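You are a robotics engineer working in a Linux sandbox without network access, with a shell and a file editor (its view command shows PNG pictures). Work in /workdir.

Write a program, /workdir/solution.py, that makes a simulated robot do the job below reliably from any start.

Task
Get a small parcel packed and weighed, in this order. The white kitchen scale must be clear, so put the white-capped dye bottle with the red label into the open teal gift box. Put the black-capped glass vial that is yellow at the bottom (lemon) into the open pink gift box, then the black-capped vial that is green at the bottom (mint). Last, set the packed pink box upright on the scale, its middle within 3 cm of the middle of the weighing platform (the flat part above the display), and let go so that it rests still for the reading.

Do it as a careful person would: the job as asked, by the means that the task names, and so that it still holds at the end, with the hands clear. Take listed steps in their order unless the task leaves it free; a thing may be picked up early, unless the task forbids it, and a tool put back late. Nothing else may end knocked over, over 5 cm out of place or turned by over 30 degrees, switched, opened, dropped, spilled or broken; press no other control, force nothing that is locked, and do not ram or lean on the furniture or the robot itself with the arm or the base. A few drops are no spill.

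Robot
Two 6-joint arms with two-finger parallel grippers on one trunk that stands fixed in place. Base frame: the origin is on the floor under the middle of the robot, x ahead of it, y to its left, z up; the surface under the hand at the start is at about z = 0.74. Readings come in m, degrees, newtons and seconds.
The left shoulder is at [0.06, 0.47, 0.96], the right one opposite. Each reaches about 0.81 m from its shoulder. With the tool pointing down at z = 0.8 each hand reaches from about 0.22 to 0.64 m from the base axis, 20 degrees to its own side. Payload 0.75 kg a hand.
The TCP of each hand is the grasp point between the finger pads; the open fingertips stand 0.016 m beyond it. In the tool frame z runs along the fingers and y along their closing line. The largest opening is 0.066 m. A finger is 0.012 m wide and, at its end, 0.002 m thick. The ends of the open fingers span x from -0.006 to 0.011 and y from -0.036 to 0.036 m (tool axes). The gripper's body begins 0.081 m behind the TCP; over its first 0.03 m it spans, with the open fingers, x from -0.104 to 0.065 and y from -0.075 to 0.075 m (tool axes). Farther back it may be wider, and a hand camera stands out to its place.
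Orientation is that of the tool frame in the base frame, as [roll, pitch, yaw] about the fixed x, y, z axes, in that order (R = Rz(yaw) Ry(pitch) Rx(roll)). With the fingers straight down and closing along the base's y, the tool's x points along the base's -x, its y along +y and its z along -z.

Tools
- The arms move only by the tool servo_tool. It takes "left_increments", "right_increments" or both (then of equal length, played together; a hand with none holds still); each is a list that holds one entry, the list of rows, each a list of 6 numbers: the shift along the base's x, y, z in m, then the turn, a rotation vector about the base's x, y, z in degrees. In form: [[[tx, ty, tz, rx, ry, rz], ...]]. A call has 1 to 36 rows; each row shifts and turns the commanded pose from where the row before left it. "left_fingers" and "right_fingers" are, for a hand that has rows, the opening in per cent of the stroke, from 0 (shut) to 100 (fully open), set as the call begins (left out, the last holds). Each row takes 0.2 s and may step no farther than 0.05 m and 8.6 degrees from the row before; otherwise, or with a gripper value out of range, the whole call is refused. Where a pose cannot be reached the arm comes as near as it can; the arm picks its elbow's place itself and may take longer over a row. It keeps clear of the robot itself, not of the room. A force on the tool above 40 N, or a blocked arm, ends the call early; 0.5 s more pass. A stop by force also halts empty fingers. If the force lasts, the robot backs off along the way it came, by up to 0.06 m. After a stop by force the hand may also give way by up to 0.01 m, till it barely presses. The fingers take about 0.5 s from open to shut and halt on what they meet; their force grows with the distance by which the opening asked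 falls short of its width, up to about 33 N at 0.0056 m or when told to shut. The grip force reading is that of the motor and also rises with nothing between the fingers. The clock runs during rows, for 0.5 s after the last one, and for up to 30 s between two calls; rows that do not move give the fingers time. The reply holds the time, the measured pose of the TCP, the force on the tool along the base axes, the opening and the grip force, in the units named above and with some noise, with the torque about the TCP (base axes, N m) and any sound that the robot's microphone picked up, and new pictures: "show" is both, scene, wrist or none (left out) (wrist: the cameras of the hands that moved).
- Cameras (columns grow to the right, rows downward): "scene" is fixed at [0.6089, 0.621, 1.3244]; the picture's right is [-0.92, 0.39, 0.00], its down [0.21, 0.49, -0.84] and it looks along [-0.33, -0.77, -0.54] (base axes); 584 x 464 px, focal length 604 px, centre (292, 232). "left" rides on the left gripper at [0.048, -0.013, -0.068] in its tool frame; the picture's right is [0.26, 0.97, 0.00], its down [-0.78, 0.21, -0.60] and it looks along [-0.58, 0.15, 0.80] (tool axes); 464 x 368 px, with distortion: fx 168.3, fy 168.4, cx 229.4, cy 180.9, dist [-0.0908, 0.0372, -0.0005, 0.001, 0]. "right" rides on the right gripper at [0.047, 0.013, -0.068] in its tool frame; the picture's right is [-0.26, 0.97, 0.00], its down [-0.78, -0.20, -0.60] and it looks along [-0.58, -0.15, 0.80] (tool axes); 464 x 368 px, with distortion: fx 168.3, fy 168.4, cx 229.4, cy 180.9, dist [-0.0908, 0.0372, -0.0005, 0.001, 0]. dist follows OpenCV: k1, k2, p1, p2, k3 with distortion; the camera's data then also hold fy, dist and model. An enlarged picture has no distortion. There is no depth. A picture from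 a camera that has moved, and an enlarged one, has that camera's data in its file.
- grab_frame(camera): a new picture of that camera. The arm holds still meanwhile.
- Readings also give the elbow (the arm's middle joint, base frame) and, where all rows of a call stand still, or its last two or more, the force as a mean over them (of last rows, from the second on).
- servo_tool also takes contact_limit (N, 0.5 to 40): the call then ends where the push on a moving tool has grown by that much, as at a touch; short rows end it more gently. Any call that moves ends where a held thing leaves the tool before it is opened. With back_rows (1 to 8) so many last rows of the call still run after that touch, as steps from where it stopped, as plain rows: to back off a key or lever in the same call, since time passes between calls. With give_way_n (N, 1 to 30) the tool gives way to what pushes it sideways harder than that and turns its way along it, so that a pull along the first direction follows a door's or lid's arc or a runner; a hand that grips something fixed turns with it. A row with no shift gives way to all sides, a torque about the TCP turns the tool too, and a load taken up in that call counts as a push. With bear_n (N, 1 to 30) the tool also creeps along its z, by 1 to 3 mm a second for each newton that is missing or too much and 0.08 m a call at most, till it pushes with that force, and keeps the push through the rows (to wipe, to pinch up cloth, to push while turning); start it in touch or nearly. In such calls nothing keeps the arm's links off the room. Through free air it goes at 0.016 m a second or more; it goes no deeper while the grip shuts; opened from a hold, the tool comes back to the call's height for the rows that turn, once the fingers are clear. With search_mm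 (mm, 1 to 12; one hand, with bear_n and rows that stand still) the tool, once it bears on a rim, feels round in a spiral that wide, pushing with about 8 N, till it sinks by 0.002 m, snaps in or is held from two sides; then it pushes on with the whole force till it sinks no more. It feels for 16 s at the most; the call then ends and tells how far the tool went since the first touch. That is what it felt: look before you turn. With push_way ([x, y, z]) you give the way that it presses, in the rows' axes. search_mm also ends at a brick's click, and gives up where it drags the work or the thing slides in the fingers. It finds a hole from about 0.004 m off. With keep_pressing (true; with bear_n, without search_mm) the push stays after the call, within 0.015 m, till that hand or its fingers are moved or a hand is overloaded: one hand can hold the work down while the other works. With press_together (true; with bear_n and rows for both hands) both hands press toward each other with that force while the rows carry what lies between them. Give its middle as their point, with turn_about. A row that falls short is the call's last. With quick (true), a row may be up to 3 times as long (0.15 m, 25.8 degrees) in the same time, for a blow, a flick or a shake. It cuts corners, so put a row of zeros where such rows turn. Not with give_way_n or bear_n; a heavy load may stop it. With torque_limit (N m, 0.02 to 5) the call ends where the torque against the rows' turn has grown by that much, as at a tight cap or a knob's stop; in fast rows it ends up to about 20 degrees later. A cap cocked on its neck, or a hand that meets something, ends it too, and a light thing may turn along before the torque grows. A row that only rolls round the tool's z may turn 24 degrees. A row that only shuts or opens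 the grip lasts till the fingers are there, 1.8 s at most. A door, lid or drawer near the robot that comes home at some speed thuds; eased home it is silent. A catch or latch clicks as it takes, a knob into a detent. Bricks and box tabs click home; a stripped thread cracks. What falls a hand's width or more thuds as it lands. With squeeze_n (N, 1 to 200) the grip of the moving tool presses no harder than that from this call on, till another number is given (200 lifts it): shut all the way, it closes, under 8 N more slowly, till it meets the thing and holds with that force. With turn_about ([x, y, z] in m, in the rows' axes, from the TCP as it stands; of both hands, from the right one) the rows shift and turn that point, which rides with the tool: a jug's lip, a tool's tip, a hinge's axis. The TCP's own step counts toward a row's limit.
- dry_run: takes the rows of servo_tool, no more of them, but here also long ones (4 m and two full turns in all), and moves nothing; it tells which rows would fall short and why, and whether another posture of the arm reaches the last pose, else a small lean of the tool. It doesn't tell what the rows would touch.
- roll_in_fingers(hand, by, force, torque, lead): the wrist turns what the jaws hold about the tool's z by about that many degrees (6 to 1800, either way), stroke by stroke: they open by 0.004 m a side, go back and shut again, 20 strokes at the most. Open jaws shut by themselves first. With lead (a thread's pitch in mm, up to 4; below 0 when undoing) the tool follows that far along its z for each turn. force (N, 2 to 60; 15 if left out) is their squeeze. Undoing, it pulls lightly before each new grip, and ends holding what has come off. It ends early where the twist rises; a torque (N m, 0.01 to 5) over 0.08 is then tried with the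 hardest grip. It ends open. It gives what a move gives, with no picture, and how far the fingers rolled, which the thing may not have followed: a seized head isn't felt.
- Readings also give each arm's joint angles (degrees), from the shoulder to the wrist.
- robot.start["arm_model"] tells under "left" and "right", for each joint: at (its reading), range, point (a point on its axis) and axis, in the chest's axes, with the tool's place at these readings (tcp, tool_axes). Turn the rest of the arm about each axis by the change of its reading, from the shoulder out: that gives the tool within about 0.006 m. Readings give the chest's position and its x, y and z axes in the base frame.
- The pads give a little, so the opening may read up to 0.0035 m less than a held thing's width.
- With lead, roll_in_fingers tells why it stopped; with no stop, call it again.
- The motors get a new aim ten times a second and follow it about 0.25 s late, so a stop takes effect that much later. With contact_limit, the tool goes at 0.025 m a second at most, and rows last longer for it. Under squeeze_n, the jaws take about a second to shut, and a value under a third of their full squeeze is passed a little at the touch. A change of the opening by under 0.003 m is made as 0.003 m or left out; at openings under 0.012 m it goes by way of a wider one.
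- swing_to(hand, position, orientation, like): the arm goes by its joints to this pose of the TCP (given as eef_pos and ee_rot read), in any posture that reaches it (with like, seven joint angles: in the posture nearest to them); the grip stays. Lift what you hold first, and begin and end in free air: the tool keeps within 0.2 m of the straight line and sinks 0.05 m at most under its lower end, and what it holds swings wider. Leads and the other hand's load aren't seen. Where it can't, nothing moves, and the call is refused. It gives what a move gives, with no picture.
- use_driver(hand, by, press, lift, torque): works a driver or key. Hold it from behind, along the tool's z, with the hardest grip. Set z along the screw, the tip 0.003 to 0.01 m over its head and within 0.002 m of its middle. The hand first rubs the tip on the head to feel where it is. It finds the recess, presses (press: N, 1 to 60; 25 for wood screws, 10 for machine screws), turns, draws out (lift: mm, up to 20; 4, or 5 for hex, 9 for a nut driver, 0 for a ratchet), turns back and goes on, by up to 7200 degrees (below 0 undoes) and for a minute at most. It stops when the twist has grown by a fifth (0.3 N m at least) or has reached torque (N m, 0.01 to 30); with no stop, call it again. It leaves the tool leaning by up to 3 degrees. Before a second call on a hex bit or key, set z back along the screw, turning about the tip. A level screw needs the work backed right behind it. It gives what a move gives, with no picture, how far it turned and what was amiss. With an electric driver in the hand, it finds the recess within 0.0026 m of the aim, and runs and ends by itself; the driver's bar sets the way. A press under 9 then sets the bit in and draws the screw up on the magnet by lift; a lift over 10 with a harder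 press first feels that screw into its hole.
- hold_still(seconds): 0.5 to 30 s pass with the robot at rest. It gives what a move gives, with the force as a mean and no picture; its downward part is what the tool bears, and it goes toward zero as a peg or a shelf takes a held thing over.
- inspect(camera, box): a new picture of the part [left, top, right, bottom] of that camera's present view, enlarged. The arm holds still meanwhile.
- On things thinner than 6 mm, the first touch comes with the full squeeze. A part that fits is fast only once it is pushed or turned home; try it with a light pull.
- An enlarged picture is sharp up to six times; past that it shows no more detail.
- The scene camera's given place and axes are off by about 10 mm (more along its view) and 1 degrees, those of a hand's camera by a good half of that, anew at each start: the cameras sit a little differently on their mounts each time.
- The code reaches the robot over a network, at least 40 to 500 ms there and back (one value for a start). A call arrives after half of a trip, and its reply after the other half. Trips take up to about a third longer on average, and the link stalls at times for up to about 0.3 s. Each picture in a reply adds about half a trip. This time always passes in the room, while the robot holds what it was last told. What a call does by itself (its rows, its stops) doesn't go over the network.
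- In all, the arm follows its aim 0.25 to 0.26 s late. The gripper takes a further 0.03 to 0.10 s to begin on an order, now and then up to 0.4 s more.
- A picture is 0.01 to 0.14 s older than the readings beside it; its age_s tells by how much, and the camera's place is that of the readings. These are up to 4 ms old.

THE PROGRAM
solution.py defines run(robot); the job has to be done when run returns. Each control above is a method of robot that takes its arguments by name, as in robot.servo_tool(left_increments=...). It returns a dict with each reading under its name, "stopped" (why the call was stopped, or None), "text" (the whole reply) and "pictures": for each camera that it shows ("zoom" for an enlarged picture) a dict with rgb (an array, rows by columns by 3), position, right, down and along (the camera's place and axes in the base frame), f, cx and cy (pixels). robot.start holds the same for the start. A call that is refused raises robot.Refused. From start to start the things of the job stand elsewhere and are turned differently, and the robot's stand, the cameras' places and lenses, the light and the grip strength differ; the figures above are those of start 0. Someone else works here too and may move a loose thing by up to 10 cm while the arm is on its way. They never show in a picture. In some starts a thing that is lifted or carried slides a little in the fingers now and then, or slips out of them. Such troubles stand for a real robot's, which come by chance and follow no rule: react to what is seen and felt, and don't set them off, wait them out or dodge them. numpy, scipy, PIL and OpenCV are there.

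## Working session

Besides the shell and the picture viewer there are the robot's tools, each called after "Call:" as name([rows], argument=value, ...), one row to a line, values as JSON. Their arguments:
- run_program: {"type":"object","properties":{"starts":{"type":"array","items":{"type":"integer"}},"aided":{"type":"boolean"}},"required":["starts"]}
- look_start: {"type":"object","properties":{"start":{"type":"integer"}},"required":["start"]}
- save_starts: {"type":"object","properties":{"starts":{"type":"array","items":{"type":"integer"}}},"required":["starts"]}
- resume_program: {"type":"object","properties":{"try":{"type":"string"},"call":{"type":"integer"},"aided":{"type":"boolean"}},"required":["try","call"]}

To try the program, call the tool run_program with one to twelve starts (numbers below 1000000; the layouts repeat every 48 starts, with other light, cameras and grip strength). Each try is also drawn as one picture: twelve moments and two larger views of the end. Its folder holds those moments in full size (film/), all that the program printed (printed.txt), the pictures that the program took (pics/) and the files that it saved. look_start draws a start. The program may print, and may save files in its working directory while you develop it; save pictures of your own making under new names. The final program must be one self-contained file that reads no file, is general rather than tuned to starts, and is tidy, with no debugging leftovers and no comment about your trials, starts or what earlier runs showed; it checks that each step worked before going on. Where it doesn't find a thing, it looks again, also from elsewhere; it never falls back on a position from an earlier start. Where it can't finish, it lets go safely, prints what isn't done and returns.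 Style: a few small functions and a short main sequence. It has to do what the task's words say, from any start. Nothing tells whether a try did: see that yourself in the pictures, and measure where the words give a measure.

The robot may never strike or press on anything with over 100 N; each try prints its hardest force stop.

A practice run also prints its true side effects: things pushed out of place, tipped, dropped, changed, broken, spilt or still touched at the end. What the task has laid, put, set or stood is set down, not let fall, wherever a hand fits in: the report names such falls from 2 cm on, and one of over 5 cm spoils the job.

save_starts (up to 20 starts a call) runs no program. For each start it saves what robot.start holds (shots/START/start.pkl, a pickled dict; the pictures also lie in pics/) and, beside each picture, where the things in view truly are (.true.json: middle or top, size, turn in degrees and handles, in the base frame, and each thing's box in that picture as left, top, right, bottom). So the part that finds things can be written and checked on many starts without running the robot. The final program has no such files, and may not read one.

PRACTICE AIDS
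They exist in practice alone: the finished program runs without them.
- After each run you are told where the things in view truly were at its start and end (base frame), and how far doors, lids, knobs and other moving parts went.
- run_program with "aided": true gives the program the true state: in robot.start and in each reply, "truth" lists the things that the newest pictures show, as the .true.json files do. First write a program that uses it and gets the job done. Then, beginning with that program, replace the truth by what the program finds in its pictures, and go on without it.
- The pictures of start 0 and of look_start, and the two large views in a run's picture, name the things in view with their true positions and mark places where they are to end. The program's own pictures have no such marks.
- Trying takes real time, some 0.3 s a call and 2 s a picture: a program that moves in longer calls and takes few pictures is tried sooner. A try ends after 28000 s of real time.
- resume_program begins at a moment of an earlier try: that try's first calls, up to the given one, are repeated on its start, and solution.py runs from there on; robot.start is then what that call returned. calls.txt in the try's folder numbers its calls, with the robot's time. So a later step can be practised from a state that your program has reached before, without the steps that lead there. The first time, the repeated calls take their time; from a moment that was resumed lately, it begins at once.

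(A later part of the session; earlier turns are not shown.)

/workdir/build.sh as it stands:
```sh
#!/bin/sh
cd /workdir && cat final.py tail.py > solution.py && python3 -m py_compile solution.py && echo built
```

```bash
cd /workdir && sed -n 800,1171p final.py
```

```text
# ---------------------------------------------------------------- the work place

class Bench:
    """What is known of the things on the table, and the means to look again."""

    def __init__(self, robot):
        self.hands = [Hand(robot, "left", 1), Hand(robot, "right", -1)]
        self.scene, self.active = SceneCamera(robot, self.hands), self.hands[1]
        self.scale, self.pink, self.teal = Scale("scale"), Box("pink box", PINK), Box("teal box", TEAL)
        self.bottle, self.lemon, self.mint = Bottle("dye bottle"), Vial("lemon vial", True), Vial("mint vial", False)
        self.large, self.small = [self.pink, self.teal, self.scale], [self.bottle, self.lemon, self.mint]
        self.tried = []

    def others(self, *but):
        return [t for t in self.large + self.small if t.pose and t not in but]

    def rivals(self, thing):
        """Points in the other things that a small thing might be taken for."""
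        return np.reshape([other.core() for other in self.others(thing, *self.large) if thing in self.small], (-1, 3))

    def ground(self, points, thing):
        """The points, moved up or down onto whatever would bear the thing there."""
        z = np.full(len(points), TABLE)
        if thing is not self.scale and self.scale.pose:
            z[self.scale.inset(points) > 0] = TABLE + self.scale.height
        for box in (self.pink, self.teal):
            if thing in self.small and box.pose:
                z[box.inset(points) > 0] = box.pose.p[2] + box.floor
        return np.c_[points[:, :2], z]

    def send(self, hand, pose):
        """Moves a hand to a pose above the table, with the other one out of its way."""
        if self.active is not hand:
            self.active.travel(self.active.rest, near=0.03)
        self.active = hand
        hand.travel(pose)

    def park(self):
        for _ in range(3):
            with suppress(Setback):
                self.active.withdraw()
                return self.active.travel(self.active.rest, near=0.03)

    # Looking

    def mask(self, camera, view, thing, point=None):
        """Hides what the robot covers and, if the thing's place is known, what the boxes cover of it."""
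        view.uncover()
        screens = camera.screens()
        for box in (self.pink, self.teal):
            if box.pose and box is not thing and point is not None:
                screens += [box.pose.out(box.surface())] if thing in self.large else box.screens(view.eye, point)
        for screen in screens:
            view.cover(screen)

    def in_sight(self, camera, view, thing):
        """Whether enough of the thing would show to tell if it's still at its place."""
        self.mask(camera, view, thing, thing.middle())
        uv, _ = view.across(thing.outline(thing.pose.into(view.eye)), thing.pose)
        return view.clear[view.index(uv)].mean() > 0.33

    def search(self, view, thing, centre, half, stances, margin):
        """Scores and rough poses of the thing within a rectangle round centre, best first."""
        tile = np.r_[np.clip(half / 2, 0.025, 0.06), 0]
        spread = np.r_[half, 0] - tile
        offsets, found = grid(-tile, tile, max(1.25 * margin, 1.5 / view.pixels_per_metre(centre))), []
        for middle in centre + grid(-spread, spread, 2 * tile[0]):
            places = self.ground(middle + offsets, thing)
            places = places[(length(level(places[:, None] - self.rivals(thing))) > 0.014).all(1)]
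            if not spread.any() or view.clear[view.index(view.project(places))].any():
                found.append(max((best_place(view, thing.outline(s.into(view.eye - places.mean(0))), places + s.p, s.R, margin)
                                  for s in stances), key=lambda f: f[0]))
        return sorted(found, key=lambda f: -f[0])

    def fit_near(self, camera, view, thing, pose):
        """The best fit of the thing's outline at rest close to a pose, or under it."""
        rest = thing.stance(pose.R).shifted(self.ground(thing.middle(pose)[None], thing)[0])
        pose = rest.shifted(np.clip((pose.p - rest.p)[2], -thing.margin, thing.margin) * UP)
        middle = thing.middle(pose)
        if thing in self.small and view.pixels_per_metre(middle) < 1000 and view.colour([middle]) is not None:
            view = camera.close_up(view, middle)
        self.mask(camera, view, thing, middle)
        angles = range(-24, 25, 6) if lying(pose.R) else (0, -6, 6)
        stances = [thing.stance(turn(UP, angle) @ pose.R) for angle in angles]
        fits = []
        for rough in (self.search(view, thing, middle, np.full(2, 0.025), stances, thing.margin)[0][1], pose):
            rough = refine(view, thing.outline, rough, thing.slack * camera.doubt, 1.5 * thing.margin).pose
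            fits.append(refine(view, thing.outline, rough, thing.slack * camera.doubt / 2, 0.5 * thing.margin))
        fit = max(fits, key=lambda f: f.worth - 4 * length(f.pose.p - pose.p))
        fit.marks = thing.shows(view, fit.pose)
        if fit.marks and thing in self.small:
            fit.marks = thing.labelled(view, fit.pose, self.ground(thing.middle(fit.pose)[None], thing)[0, 2] == TABLE)
        return fit

    def discover(self, camera, view, thing, areas):
        """Fits in these areas that tell of this very thing, and that no other thing accounts for."""
        def telling(fit):
            if fit.marks is None:
                return thing.pose and thing in self.small and fit.worth > 0.85
            return fit.marks and fit.match > 0.55 and fit.worth > 0.42

        def free(pose):
            return (length(np.cross(unit(thing.core(pose) - view.eye)[:, None], self.rivals(thing) - view.eye)) > 0.014).all()

        for centre, half in areas:
            for stances, margin in thing.searches():
                self.mask(camera, view, thing, centre if half is BOX_FLOOR else None)
                for other in self.others(thing, *self.large) if half is BOX_FLOOR else ():
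                    view.cover(other.pose.out(other.surface()))
                roughs = [rough for score, rough in self.search(view, thing, centre, half, stances, margin) if score > 0.2]
                for rough in [rough for rough in roughs if free(rough)][:3]:
                    fits = [self.fit_near(camera, view, thing, pose) for pose in thing.look_alikes(rough)]
                    yield from sorted((fit for fit in fits if telling(fit) and free(fit.pose)), key=lambda fit: -fit.match)

    def spot(self, camera, view, thing, wide=True):
        """Looks for a thing where it was last seen, then nearby, then everywhere. Notes its pose and returns the fit, if any."""
        best, areas = None, []
        if thing.pose:
            areas.append((thing.middle(), NEARBY))
            fit = self.fit_near(camera, view, thing, thing.pose)
            shift = length(level(thing.middle(fit.pose) - thing.middle()))
            if fit.match > 0.45 and fit.seen > 0.12 + 5 * shift and fit.marks is not False:
                best = fit
        if wide and not best:
            areas += [(box.pose.p, BOX_FLOOR) for box in self.others(self.scale, *self.small) if thing.pose and thing in self.small]
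            areas.append((WORK_MIDDLE, WORK_HALF))
        candidates = self.discover(camera, view, thing, areas)
        while (not best or best.match < 0.7) and (fit := next(candidates, None)):
            if not best or fit.match > best.match + 0.12:
                best = fit
        # From as far off as the scene camera, clutter may pass for a poor fit of a small thing.
        if best and (best.match > 0.78 or camera is not self.scene or thing in self.large):
            thing.seen_at(best.pose)
            return best

    def watch(self, hand, thing):
        """Brings a thing, its contents and the large things near the hand up to date."""
        view, known = hand.view(), thing.pose
        for other in self.large if thing in self.small else (self.pink, self.teal):
            if other not in (thing, hand.load) and hand.range_to(other) < 0.25 and self.in_sight(hand, view, other):
                self.spot(hand, view, other, wide=False)
        in_sight = self.in_sight(hand, view, thing)
        if not (in_sight and self.spot(hand, view, thing, wide=False)):
            if (thing in self.large or not in_sight) and self.spot(self.scene, self.scene.view(), thing, wide=False):
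                if length(thing.pose.p - known.p) < 0.022:
                    thing.seen_at(known)
            elif in_sight:
                raise Setback(f"the {thing.name} isn't where it was")
        for other in thing.contents if hand.load else ():
            if self.in_sight(hand, view, other):
                self.spot(hand, view, other, wide=False)

    def cameras(self, thing):
        """Cameras to look for a thing with, one after another: first as they stand, then from the lookouts."""
        yield self.active
        yield self.scene
        for hand in sorted(self.hands, key=lambda h: h is not self.active):
            for lookout in (hand.lookouts_over(thing.middle()) if thing.pose else []) + hand.lookouts:
                self.send(hand, lookout)
                yield hand
            self.send(hand, hand.rest)
            yield self.scene

    def find(self, *things):
        """Looks till each of the things has been seen anew."""
        missing = list(things)
        for camera in self.cameras(things[-1]):
            view = camera.view()
            for thing in things:
                if thing in missing and self.spot(camera, view, thing):
                    missing.remove(thing)
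                elif thing not in missing and self.in_sight(camera, view, thing):
                    self.spot(camera, view, thing, wide=False)
            if not missing:
                return
        raise Impasse(f"the {missing[0].name} can't be found")

    def calibrate(self, hand):
        """Measures an arm's errors by the large things. Returns its camera's last view, corrected."""
        for lookout in hand.lookouts:
            self.send(hand, lookout)
            view = hand.view()
            near = [thing for thing in self.large if not thing.pose or hand.range_to(thing) < 0.33]
            if fits := [fit for thing in near if (fit := self.spot(hand, view, thing))]:
                hand.measure_lean(fits)
                break
        return hand.view_of(view.picture)

    def survey(self):
        """Finds the things, and the errors of both arms and of the scene camera."""
        for hand in self.hands:
            hand.travel(hand.rest, near=0.03)
        view = self.scene.view()
        sighted = {thing: thing.pose.p for thing in self.large + self.small if self.spot(self.scene, view, thing)}
        for hand in self.hands[::-1]:
            view = self.calibrate(hand)
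            for thing in self.small:
                if not thing.pose:
                    self.spot(hand, view, thing)
        errors = [thing.pose.p - sighted[thing] for thing in self.large if self.spot(self.active, view, thing) and thing in sighted]
        self.scene.offset = np.median(errors or [np.zeros(3)], 0)
        for thing in sighted.keys() & self.small:
            thing.pose = thing.pose.shifted(self.scene.offset)
        missing = [thing for thing in self.large + self.small if not thing.pose]
        if missing:
            self.find(*missing)

    # Planning

    def obstacles(self, point, *but):
        """What gives distances from each thing round a point. For work in it a box is hollow; on it, the scale is ground."""
        inside = {t: t in self.large and t.inset(point) > -0.005 for t in self.others(*but) if length(t.pose.p - point) < 0.3}
        return [partial(t.distance, hollow=within) for t, within in inside.items() if not (within and t is self.scale)]

    def room(self, points, obstacles):
        """The least distance from each set of points to the obstacles and to the robot's stand."""
        stand = np.maximum(points[..., 0] - STAND_FRONT, points[..., 2] - STAND_TOP)
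        return np.min([stand] + [distance(points) for distance in obstacles], (0, -1))

    def strain(self, hand, p, R, points, obstacles):
        """The cost of having the tool at each of the places p: about 1 where reach or room run out."""
        stretch, bend, roll = hand.posture(p, R)
        cost = pinch(stretch, 0.5, FULL_STRETCH) + pinch(bend, 45, 15) + pinch(roll, 0, 95)
        if cost.min() < 2.5:
            points = points @ R.T
            points = points[points[:, 2] + p[..., 2].min() < TABLE + 0.15]
            cost = cost + pinch(self.room(p[..., None, :] + points, obstacles), 0.03, 0.004)
        return cost

    def rate_grip(self, hand, thing, point, R, cost):
        """Adds to a grip's cost for strain, for a poor view, and for being like one that was tried before."""
        tool = thing.grasp(point, R)
        obstacles = self.obstacles(thing.pose.out(point), *([thing] if thing in self.small else thing.contents))
        cost += self.strain(hand, tool.p, R, hand_points(thing.opening), obstacles) + 0.2 * abs(R[2, 2] + 0.99)
        if thing in self.small and cost < 2.5:
            sight = np.linspace(thing.middle(), tool.out(LENS) + 0.03 * UP, 30)
            cost += 0.4 * (self.room(sight, obstacles) < 0.007)
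        cost += 0.15 * sum(t is thing and h is hand and length(twist(R, tried)) < 25 for t, h, tried in self.tried)
        return cost, hand, point, tool

    def plan_place(self, hand, axes, hold, thing, target):
        """The cost and the tool's pose of the best place for a thing taken with these axes."""
        spots, costs = target.spots()
        held = hold.out(thing.surface())
        points = np.vstack([hand_points(thing.opening), held])
        obstacles = self.obstacles(target.pose.p, thing, *thing.contents)
        ways = [(turn(UP, angle) @ axes, 0) for angle in range(-150, 151, 10)]
        if lying(axes @ hold.R):  # held that low, it may leave the hand room only till a little short of the floor
            ways = [(tool_axes(heading, tilt), short) for heading in range(-150, 151, 15) for tilt in range(0, 41, 10)
                    for short in (0, 0.008, 0.015, 0.025, 0.035)]
        best, here = (np.inf, None), hand.pose().p
        for R, short in ways:
            p = spots + short * UP - level(R @ thing.middle(hold)) - (held @ R.T)[:, 2].min() * UP
            cost = costs + pinch(length(twist(axes, R)), 0, 200) + (short / 0.032) ** 2 + 0.5 * np.minimum(length(level(p - here)), 0.05)
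            if target is self.scale:  # a box that stands askew reaches toward the button
                cost += 0.3 * np.sin(np.radians(2 * bearing(target.pose.R.T @ R @ hold.R[:, 0]))) ** 2
            if cost.min() < best[0]:
                cost += self.strain(hand, p, R, points, obstacles)
            if cost.min() < best[0]:
                best = (cost.min(), Pose(p[cost.argmin()], R))
        return best

    def plan(self, thing, target, hands):
        """The hand, the point on the thing and the tool's orientation to take it with, and the tool's pose at the target."""
        grips = [min((self.rate_grip(hand, thing, *grip) for grip in alike), key=lambda g: g[0])
                 for hand in hands for alike in thing.grips()]
        least, plan = 4, None
        for cost, hand, point, tool in sorted(grips, key=lambda g: g[0]):
            if cost < min(0.8 * least, 2.5):
                more, goal = self.plan_place(hand, tool.R, tool.inverse() * thing.pose, thing, target)
                more += 0.4 if goal and self.carry_height(thing, tool, goal) > TRAVEL_HEIGHT else 0
                if cost + more < least:
                    least, plan = cost + more, (hand, point, tool.R, goal)
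        if not plan:
            raise Setback(f"there's no way in sight to bring the {thing.name} to the {target.name}")
        return plan

    def carry_height(self, thing, start, goal):
        """How high the hand has to be between two poses: a box stays low if it doesn't close in on anything."""
        if thing in self.small:
            return TRAVEL_HEIGHT
        low, held = max(start.p[2], goal.p[2]) + 0.035, start.into(thing.pose.out(thing.surface()))
        way = [Pose(start.p + s * (goal.p - start.p), turn(twist(start.R, goal.R), s) @ start.R) for s in np.linspace(0, 1, 13)]
        room = self.room(np.array([pose.at_height(low).out(held) for pose in way]),
                         self.obstacles((start.p + goal.p) / 2, thing, self.scale, *thing.contents))
        return low if (room[1:] > np.minimum(room[:-1] - 0.001, 0.02)).all() else TRAVEL_HEIGHT + 0.015


# ---------------------------------------------------------------- the steps

def take(bench, thing, target):
    """Closes in on a thing by eye, and grips it. Returns the hand."""
    hand, point, R, goal = bench.plan(thing, target, bench.hands)
    if thing in bench.large:  # once held, it blocks the camera's view of the target
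        bench.send(hand, goal.plumb().backed_off())
        bench.watch(hand, target)
    bench.send(hand, thing.grasp(point, R).backed_off())
    hand.step(gap=thing.opening)
    bench.watch(hand, thing)
    hand, point, R, _ = bench.plan(thing, target, [hand])
    bench.tried.append((thing, hand, R))
    hand.travel(thing.grasp(point, R).at_height(TRAVEL_HEIGHT), near=0.01)
    for height, near in ((0.065, 0.008), (0.03, 0.003)):
        aim = thing.grasp(point, R)
        hand.sink(aim.shifted(height * UP), near)
        bench.watch(hand, thing)
        if length(thing.grasp(point, R).p - aim.p) > 0.018:
            raise Setback(f"the {thing.name} has moved")
    hand.sink(thing.grasp(point, R), 0.003)
    hand.grip(thing, point)
    return hand


def put(bench, hand, target):
    """Carries what the hand holds to the target, and sets it down there."""
    def aim():
        cost, goal = bench.plan_place(hand, hand.taken_at.R, hand.hold, thing, target)
        if cost > 3:
            raise Setback(f"the {hand.name} hand has no room at the {target.name}")
        return goal

    thing = hand.load
    goal = aim()
    height = bench.carry_height(thing, hand.taken_at, goal)
    hand.travel(goal.backed_off() if thing in bench.small else goal.at_height(height), height)
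    for _ in range(4):
        bench.watch(hand, target)
        goal = aim()
        now = hand.pose()
        if length(level(goal.p - now.p)) < 0.012 and length(twist(now.R, hand.within_reach(goal.at_height(height)).R)) < 15:
            break
        hand.travel(goal.at_height(height), height, near=0.008)
    hand.touch_down(goal)
    hand.release()
    hand.travel((goal if thing in bench.small else goal.plumb()).backed_off())


def bring(bench, thing, target):
    """Gets a thing into or onto its target, till a new look shows that it's there.

    One that has fallen there is taken up again and set down, if the hand can get at it.
    """
    retakes = 0
    for attempt in range(TRIES):
        try:
            if attempt:
                bench.active.withdraw()
                bench.find(target, thing)
                if target.bears(thing):
                    if not thing.fallen or retakes == RETAKES or attempt == TRIES - 1:
                        return target.contents.append(thing)
                    retakes += 1
            put(bench, take(bench, thing, target), target)
        except Setback as setback:
            print(f"Trying again: {setback}")
    raise Impasse(f"the {thing.name} doesn't get to the {target.name}")


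def run(robot):
    bench = Bench(robot)
    steps = [(bench.bottle, bench.teal), (bench.lemon, bench.pink), (bench.mint, bench.pink), (bench.pink, bench.scale)]
    try:
        bench.survey()
        while steps:
            bring(bench, *steps[0])
            thing, target = steps.pop(0)
            if thing.fallen:
                print(f"The {thing.name} fell into its place at the {target.name}, and couldn't be set down anew.")
        print("The parcel is packed and stands on the scale.")
    except (Impasse, Setback, robot.Refused) as trouble:
        print(f"Stopped, as {trouble}. Not done:", "; ".join(f"{a.name} to {b.name}" for a, b in steps))
    bench.park()
```

```bash
cd /workdir && cat tail.py && ./build.sh
```

```text
# ======================= dev harness =======================
import pickle as _pk, sys as _sys, traceback as _tb, time as _time
_run = run
_LOG, _OUT, _TR = [], [], {}
def _say(*a):
    _OUT.append(f'[{len(_LOG)}] ' + ' '.join(str(x) for x in a))
def _note(r):
    T = r.get('truth')
    if T:
        for t in T:
            n = {'kitchen scale': 'scale', 'red dye bottle': 'dye bottle', 'lemon scent vial': 'lemon vial', 'mint scent vial': 'mint vial'}.get(t['name'])
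            if t['name'] == 'gift box':
                c = np.array(t['centre'])
                n = 'teal box' if c[0] > .44 and c[1] > 0 else 'pink box'
            if n:
                if n in _TR and length(np.array(t['centre']) - _TR[n]['centre']) > .002 and not any(h.load and (h.load.name == n or h.load.name == 'pink box' and 'vial' in n) for h in _H): _say('TRUTH moved', n, _TR[n]['centre'], '->', t['centre'], t.get('foot_top_z'), t.get('tilt'))
                _TR[n] = t
_H, _W = [], {}
class _Proxy:
    def __init__(s, robot): s._r = robot; s.start = robot.start; s.Refused = robot.Refused; _LOG.append(('start', {}, robot.start)); _note(robot.start)
    def __getattr__(s, k):
        def f(**kw):
            w = _time.time(); r = getattr(s._r, k)(**kw); _W[k] = _W.get(k, 0) + _time.time() - w; _LOG.append((k, kw, r)); _note(r)
            if k == 'servo_tool':
                h = 'left' if 'left_increments' in kw else 'right'; d = np.sum(kw[h + '_increments'][0], 0)
                _say('  mv', h[0], (d[:3] * 1000).round(1), f'{length(d[3:]):.0f}d', kw.get(h + '_fingers', ''), '->', (np.array(r[h + '_eef_pos']) * 1000).round(1), 'F', np.round(r[h + '_ft_force']), 'gap', r[h + '_finger_gap'], f"t{r['t']:.0f}", r['stopped'] or '')
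            return r
        return f
def _wrap(owner, name, after):
    f = owner[name] if isinstance(owner, dict) else getattr(owner, name)
    def g(*a, **k):
        t0 = _time.process_time(); r = f(*a, **k); after(r, _time.process_time() - t0, *a, **k); return r
    if isinstance(owner, dict): owner[name] = g
    else: setattr(owner, name, g)
def _fit(r, dt, b, cam, view, thing, *a, **k):
    t = _TR.get(thing.name); e = ''
    if t: e = ((thing.middle(r.pose) - t['centre']) * 1000).round(0)
    _say(' fit', cam.name, thing.name, f'm{r.match:.2f} s{r.seen:.2f}', r.marks, r.pose.p.round(3), 'err', e, 'tilt', np.degrees(r.pose.R[:2, 2]).round(1), f'yaw{bearing(r.pose.R[:, 0]):.0f}')
_wrap(Bench, 'fit_near', _fit)
_wrap(Bench, 'search', lambda r, dt, b, v, thing, c, rad, *a: rad[0] > .03 and _say(' search', thing.name, rad[0], [round(float(x[0]), 2) for x in r[:4]], f'{dt:.1f}s'))
_wrap(Bench, 'spot', lambda r, dt, b, cam, v, thing, *a, **k: _say('SPOT', cam.name, thing.name, r and f'm{r.match:.2f} s{r.seen:.2f} {r.pose.p.round(3)} ' + ('LYING ' if lying(r.pose.R) else '') + (str(((thing.middle(r.pose) - _TR[thing.name]['centre']) * 1000).round(0)) if thing.name in _TR else '')))
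_wrap(Bench, 'plan', lambda r, dt, b, thing, *a: _say('PLAN', thing.name, r[0].name, f'head{bearing(r[2][:, 1]) - 90:.0f} tilt{np.degrees(np.arccos(min(1, -r[2][2, 2]))):.0f} {dt:.1f}s'))
_wrap(Bench, 'plan_place', lambda r, dt, b, hand, axes, hold, thing, *a: hand.load and _say('PLACE', thing.name, f'{r[0]:.2f}', r[1] and r[1].p.round(3), r[1] and f'head{bearing(r[1].R[:, 1]) - 90:.0f}'))
_wrap(Hand, 'measure_lean', lambda r, dt, h, *a: _say('LEAN', h.name, h.lean.round(1), round(h.rise * 1000, 1), 'mount', (h.offset * 1000).round(1)))
_wrap(Hand, '__init__', lambda r, dt, h, *a: _H.append(h))
_wrap(Hand, 'grip', lambda r, dt, h, t, pt: _say('GRIP', t.name, h.gap(), (h.pose().into(t.pose.out(pt)) * 1000).round(1)))
_wrap(Hand, 'touch_down', lambda r, dt, h, g: _say('TOUCH', h.load.name, ((h.pose().p - g.p) * 1000).round(1)))
_wrap(Bench, 'carry_height', lambda r, dt, *a: r != TRAVEL_HEIGHT and _say('CARRY', round(r, 3)))
_print = print
def print(*a): _say('PRINT', *a); _print(*a)
def run(robot):
    try: _run(_Proxy(robot))
    except BaseException as e: _say(_tb.format_exc()); _print(_tb.format_exc()[-600:])
    finally:
        _say('WALL', _W, _time.process_time())
        if type(robot).__name__ != 'Replay':
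            open('dev.txt', 'w').write('\n'.join(_OUT) + '\n'); _pk.dump(_LOG, open('log.pkl', 'wb'))
built
```

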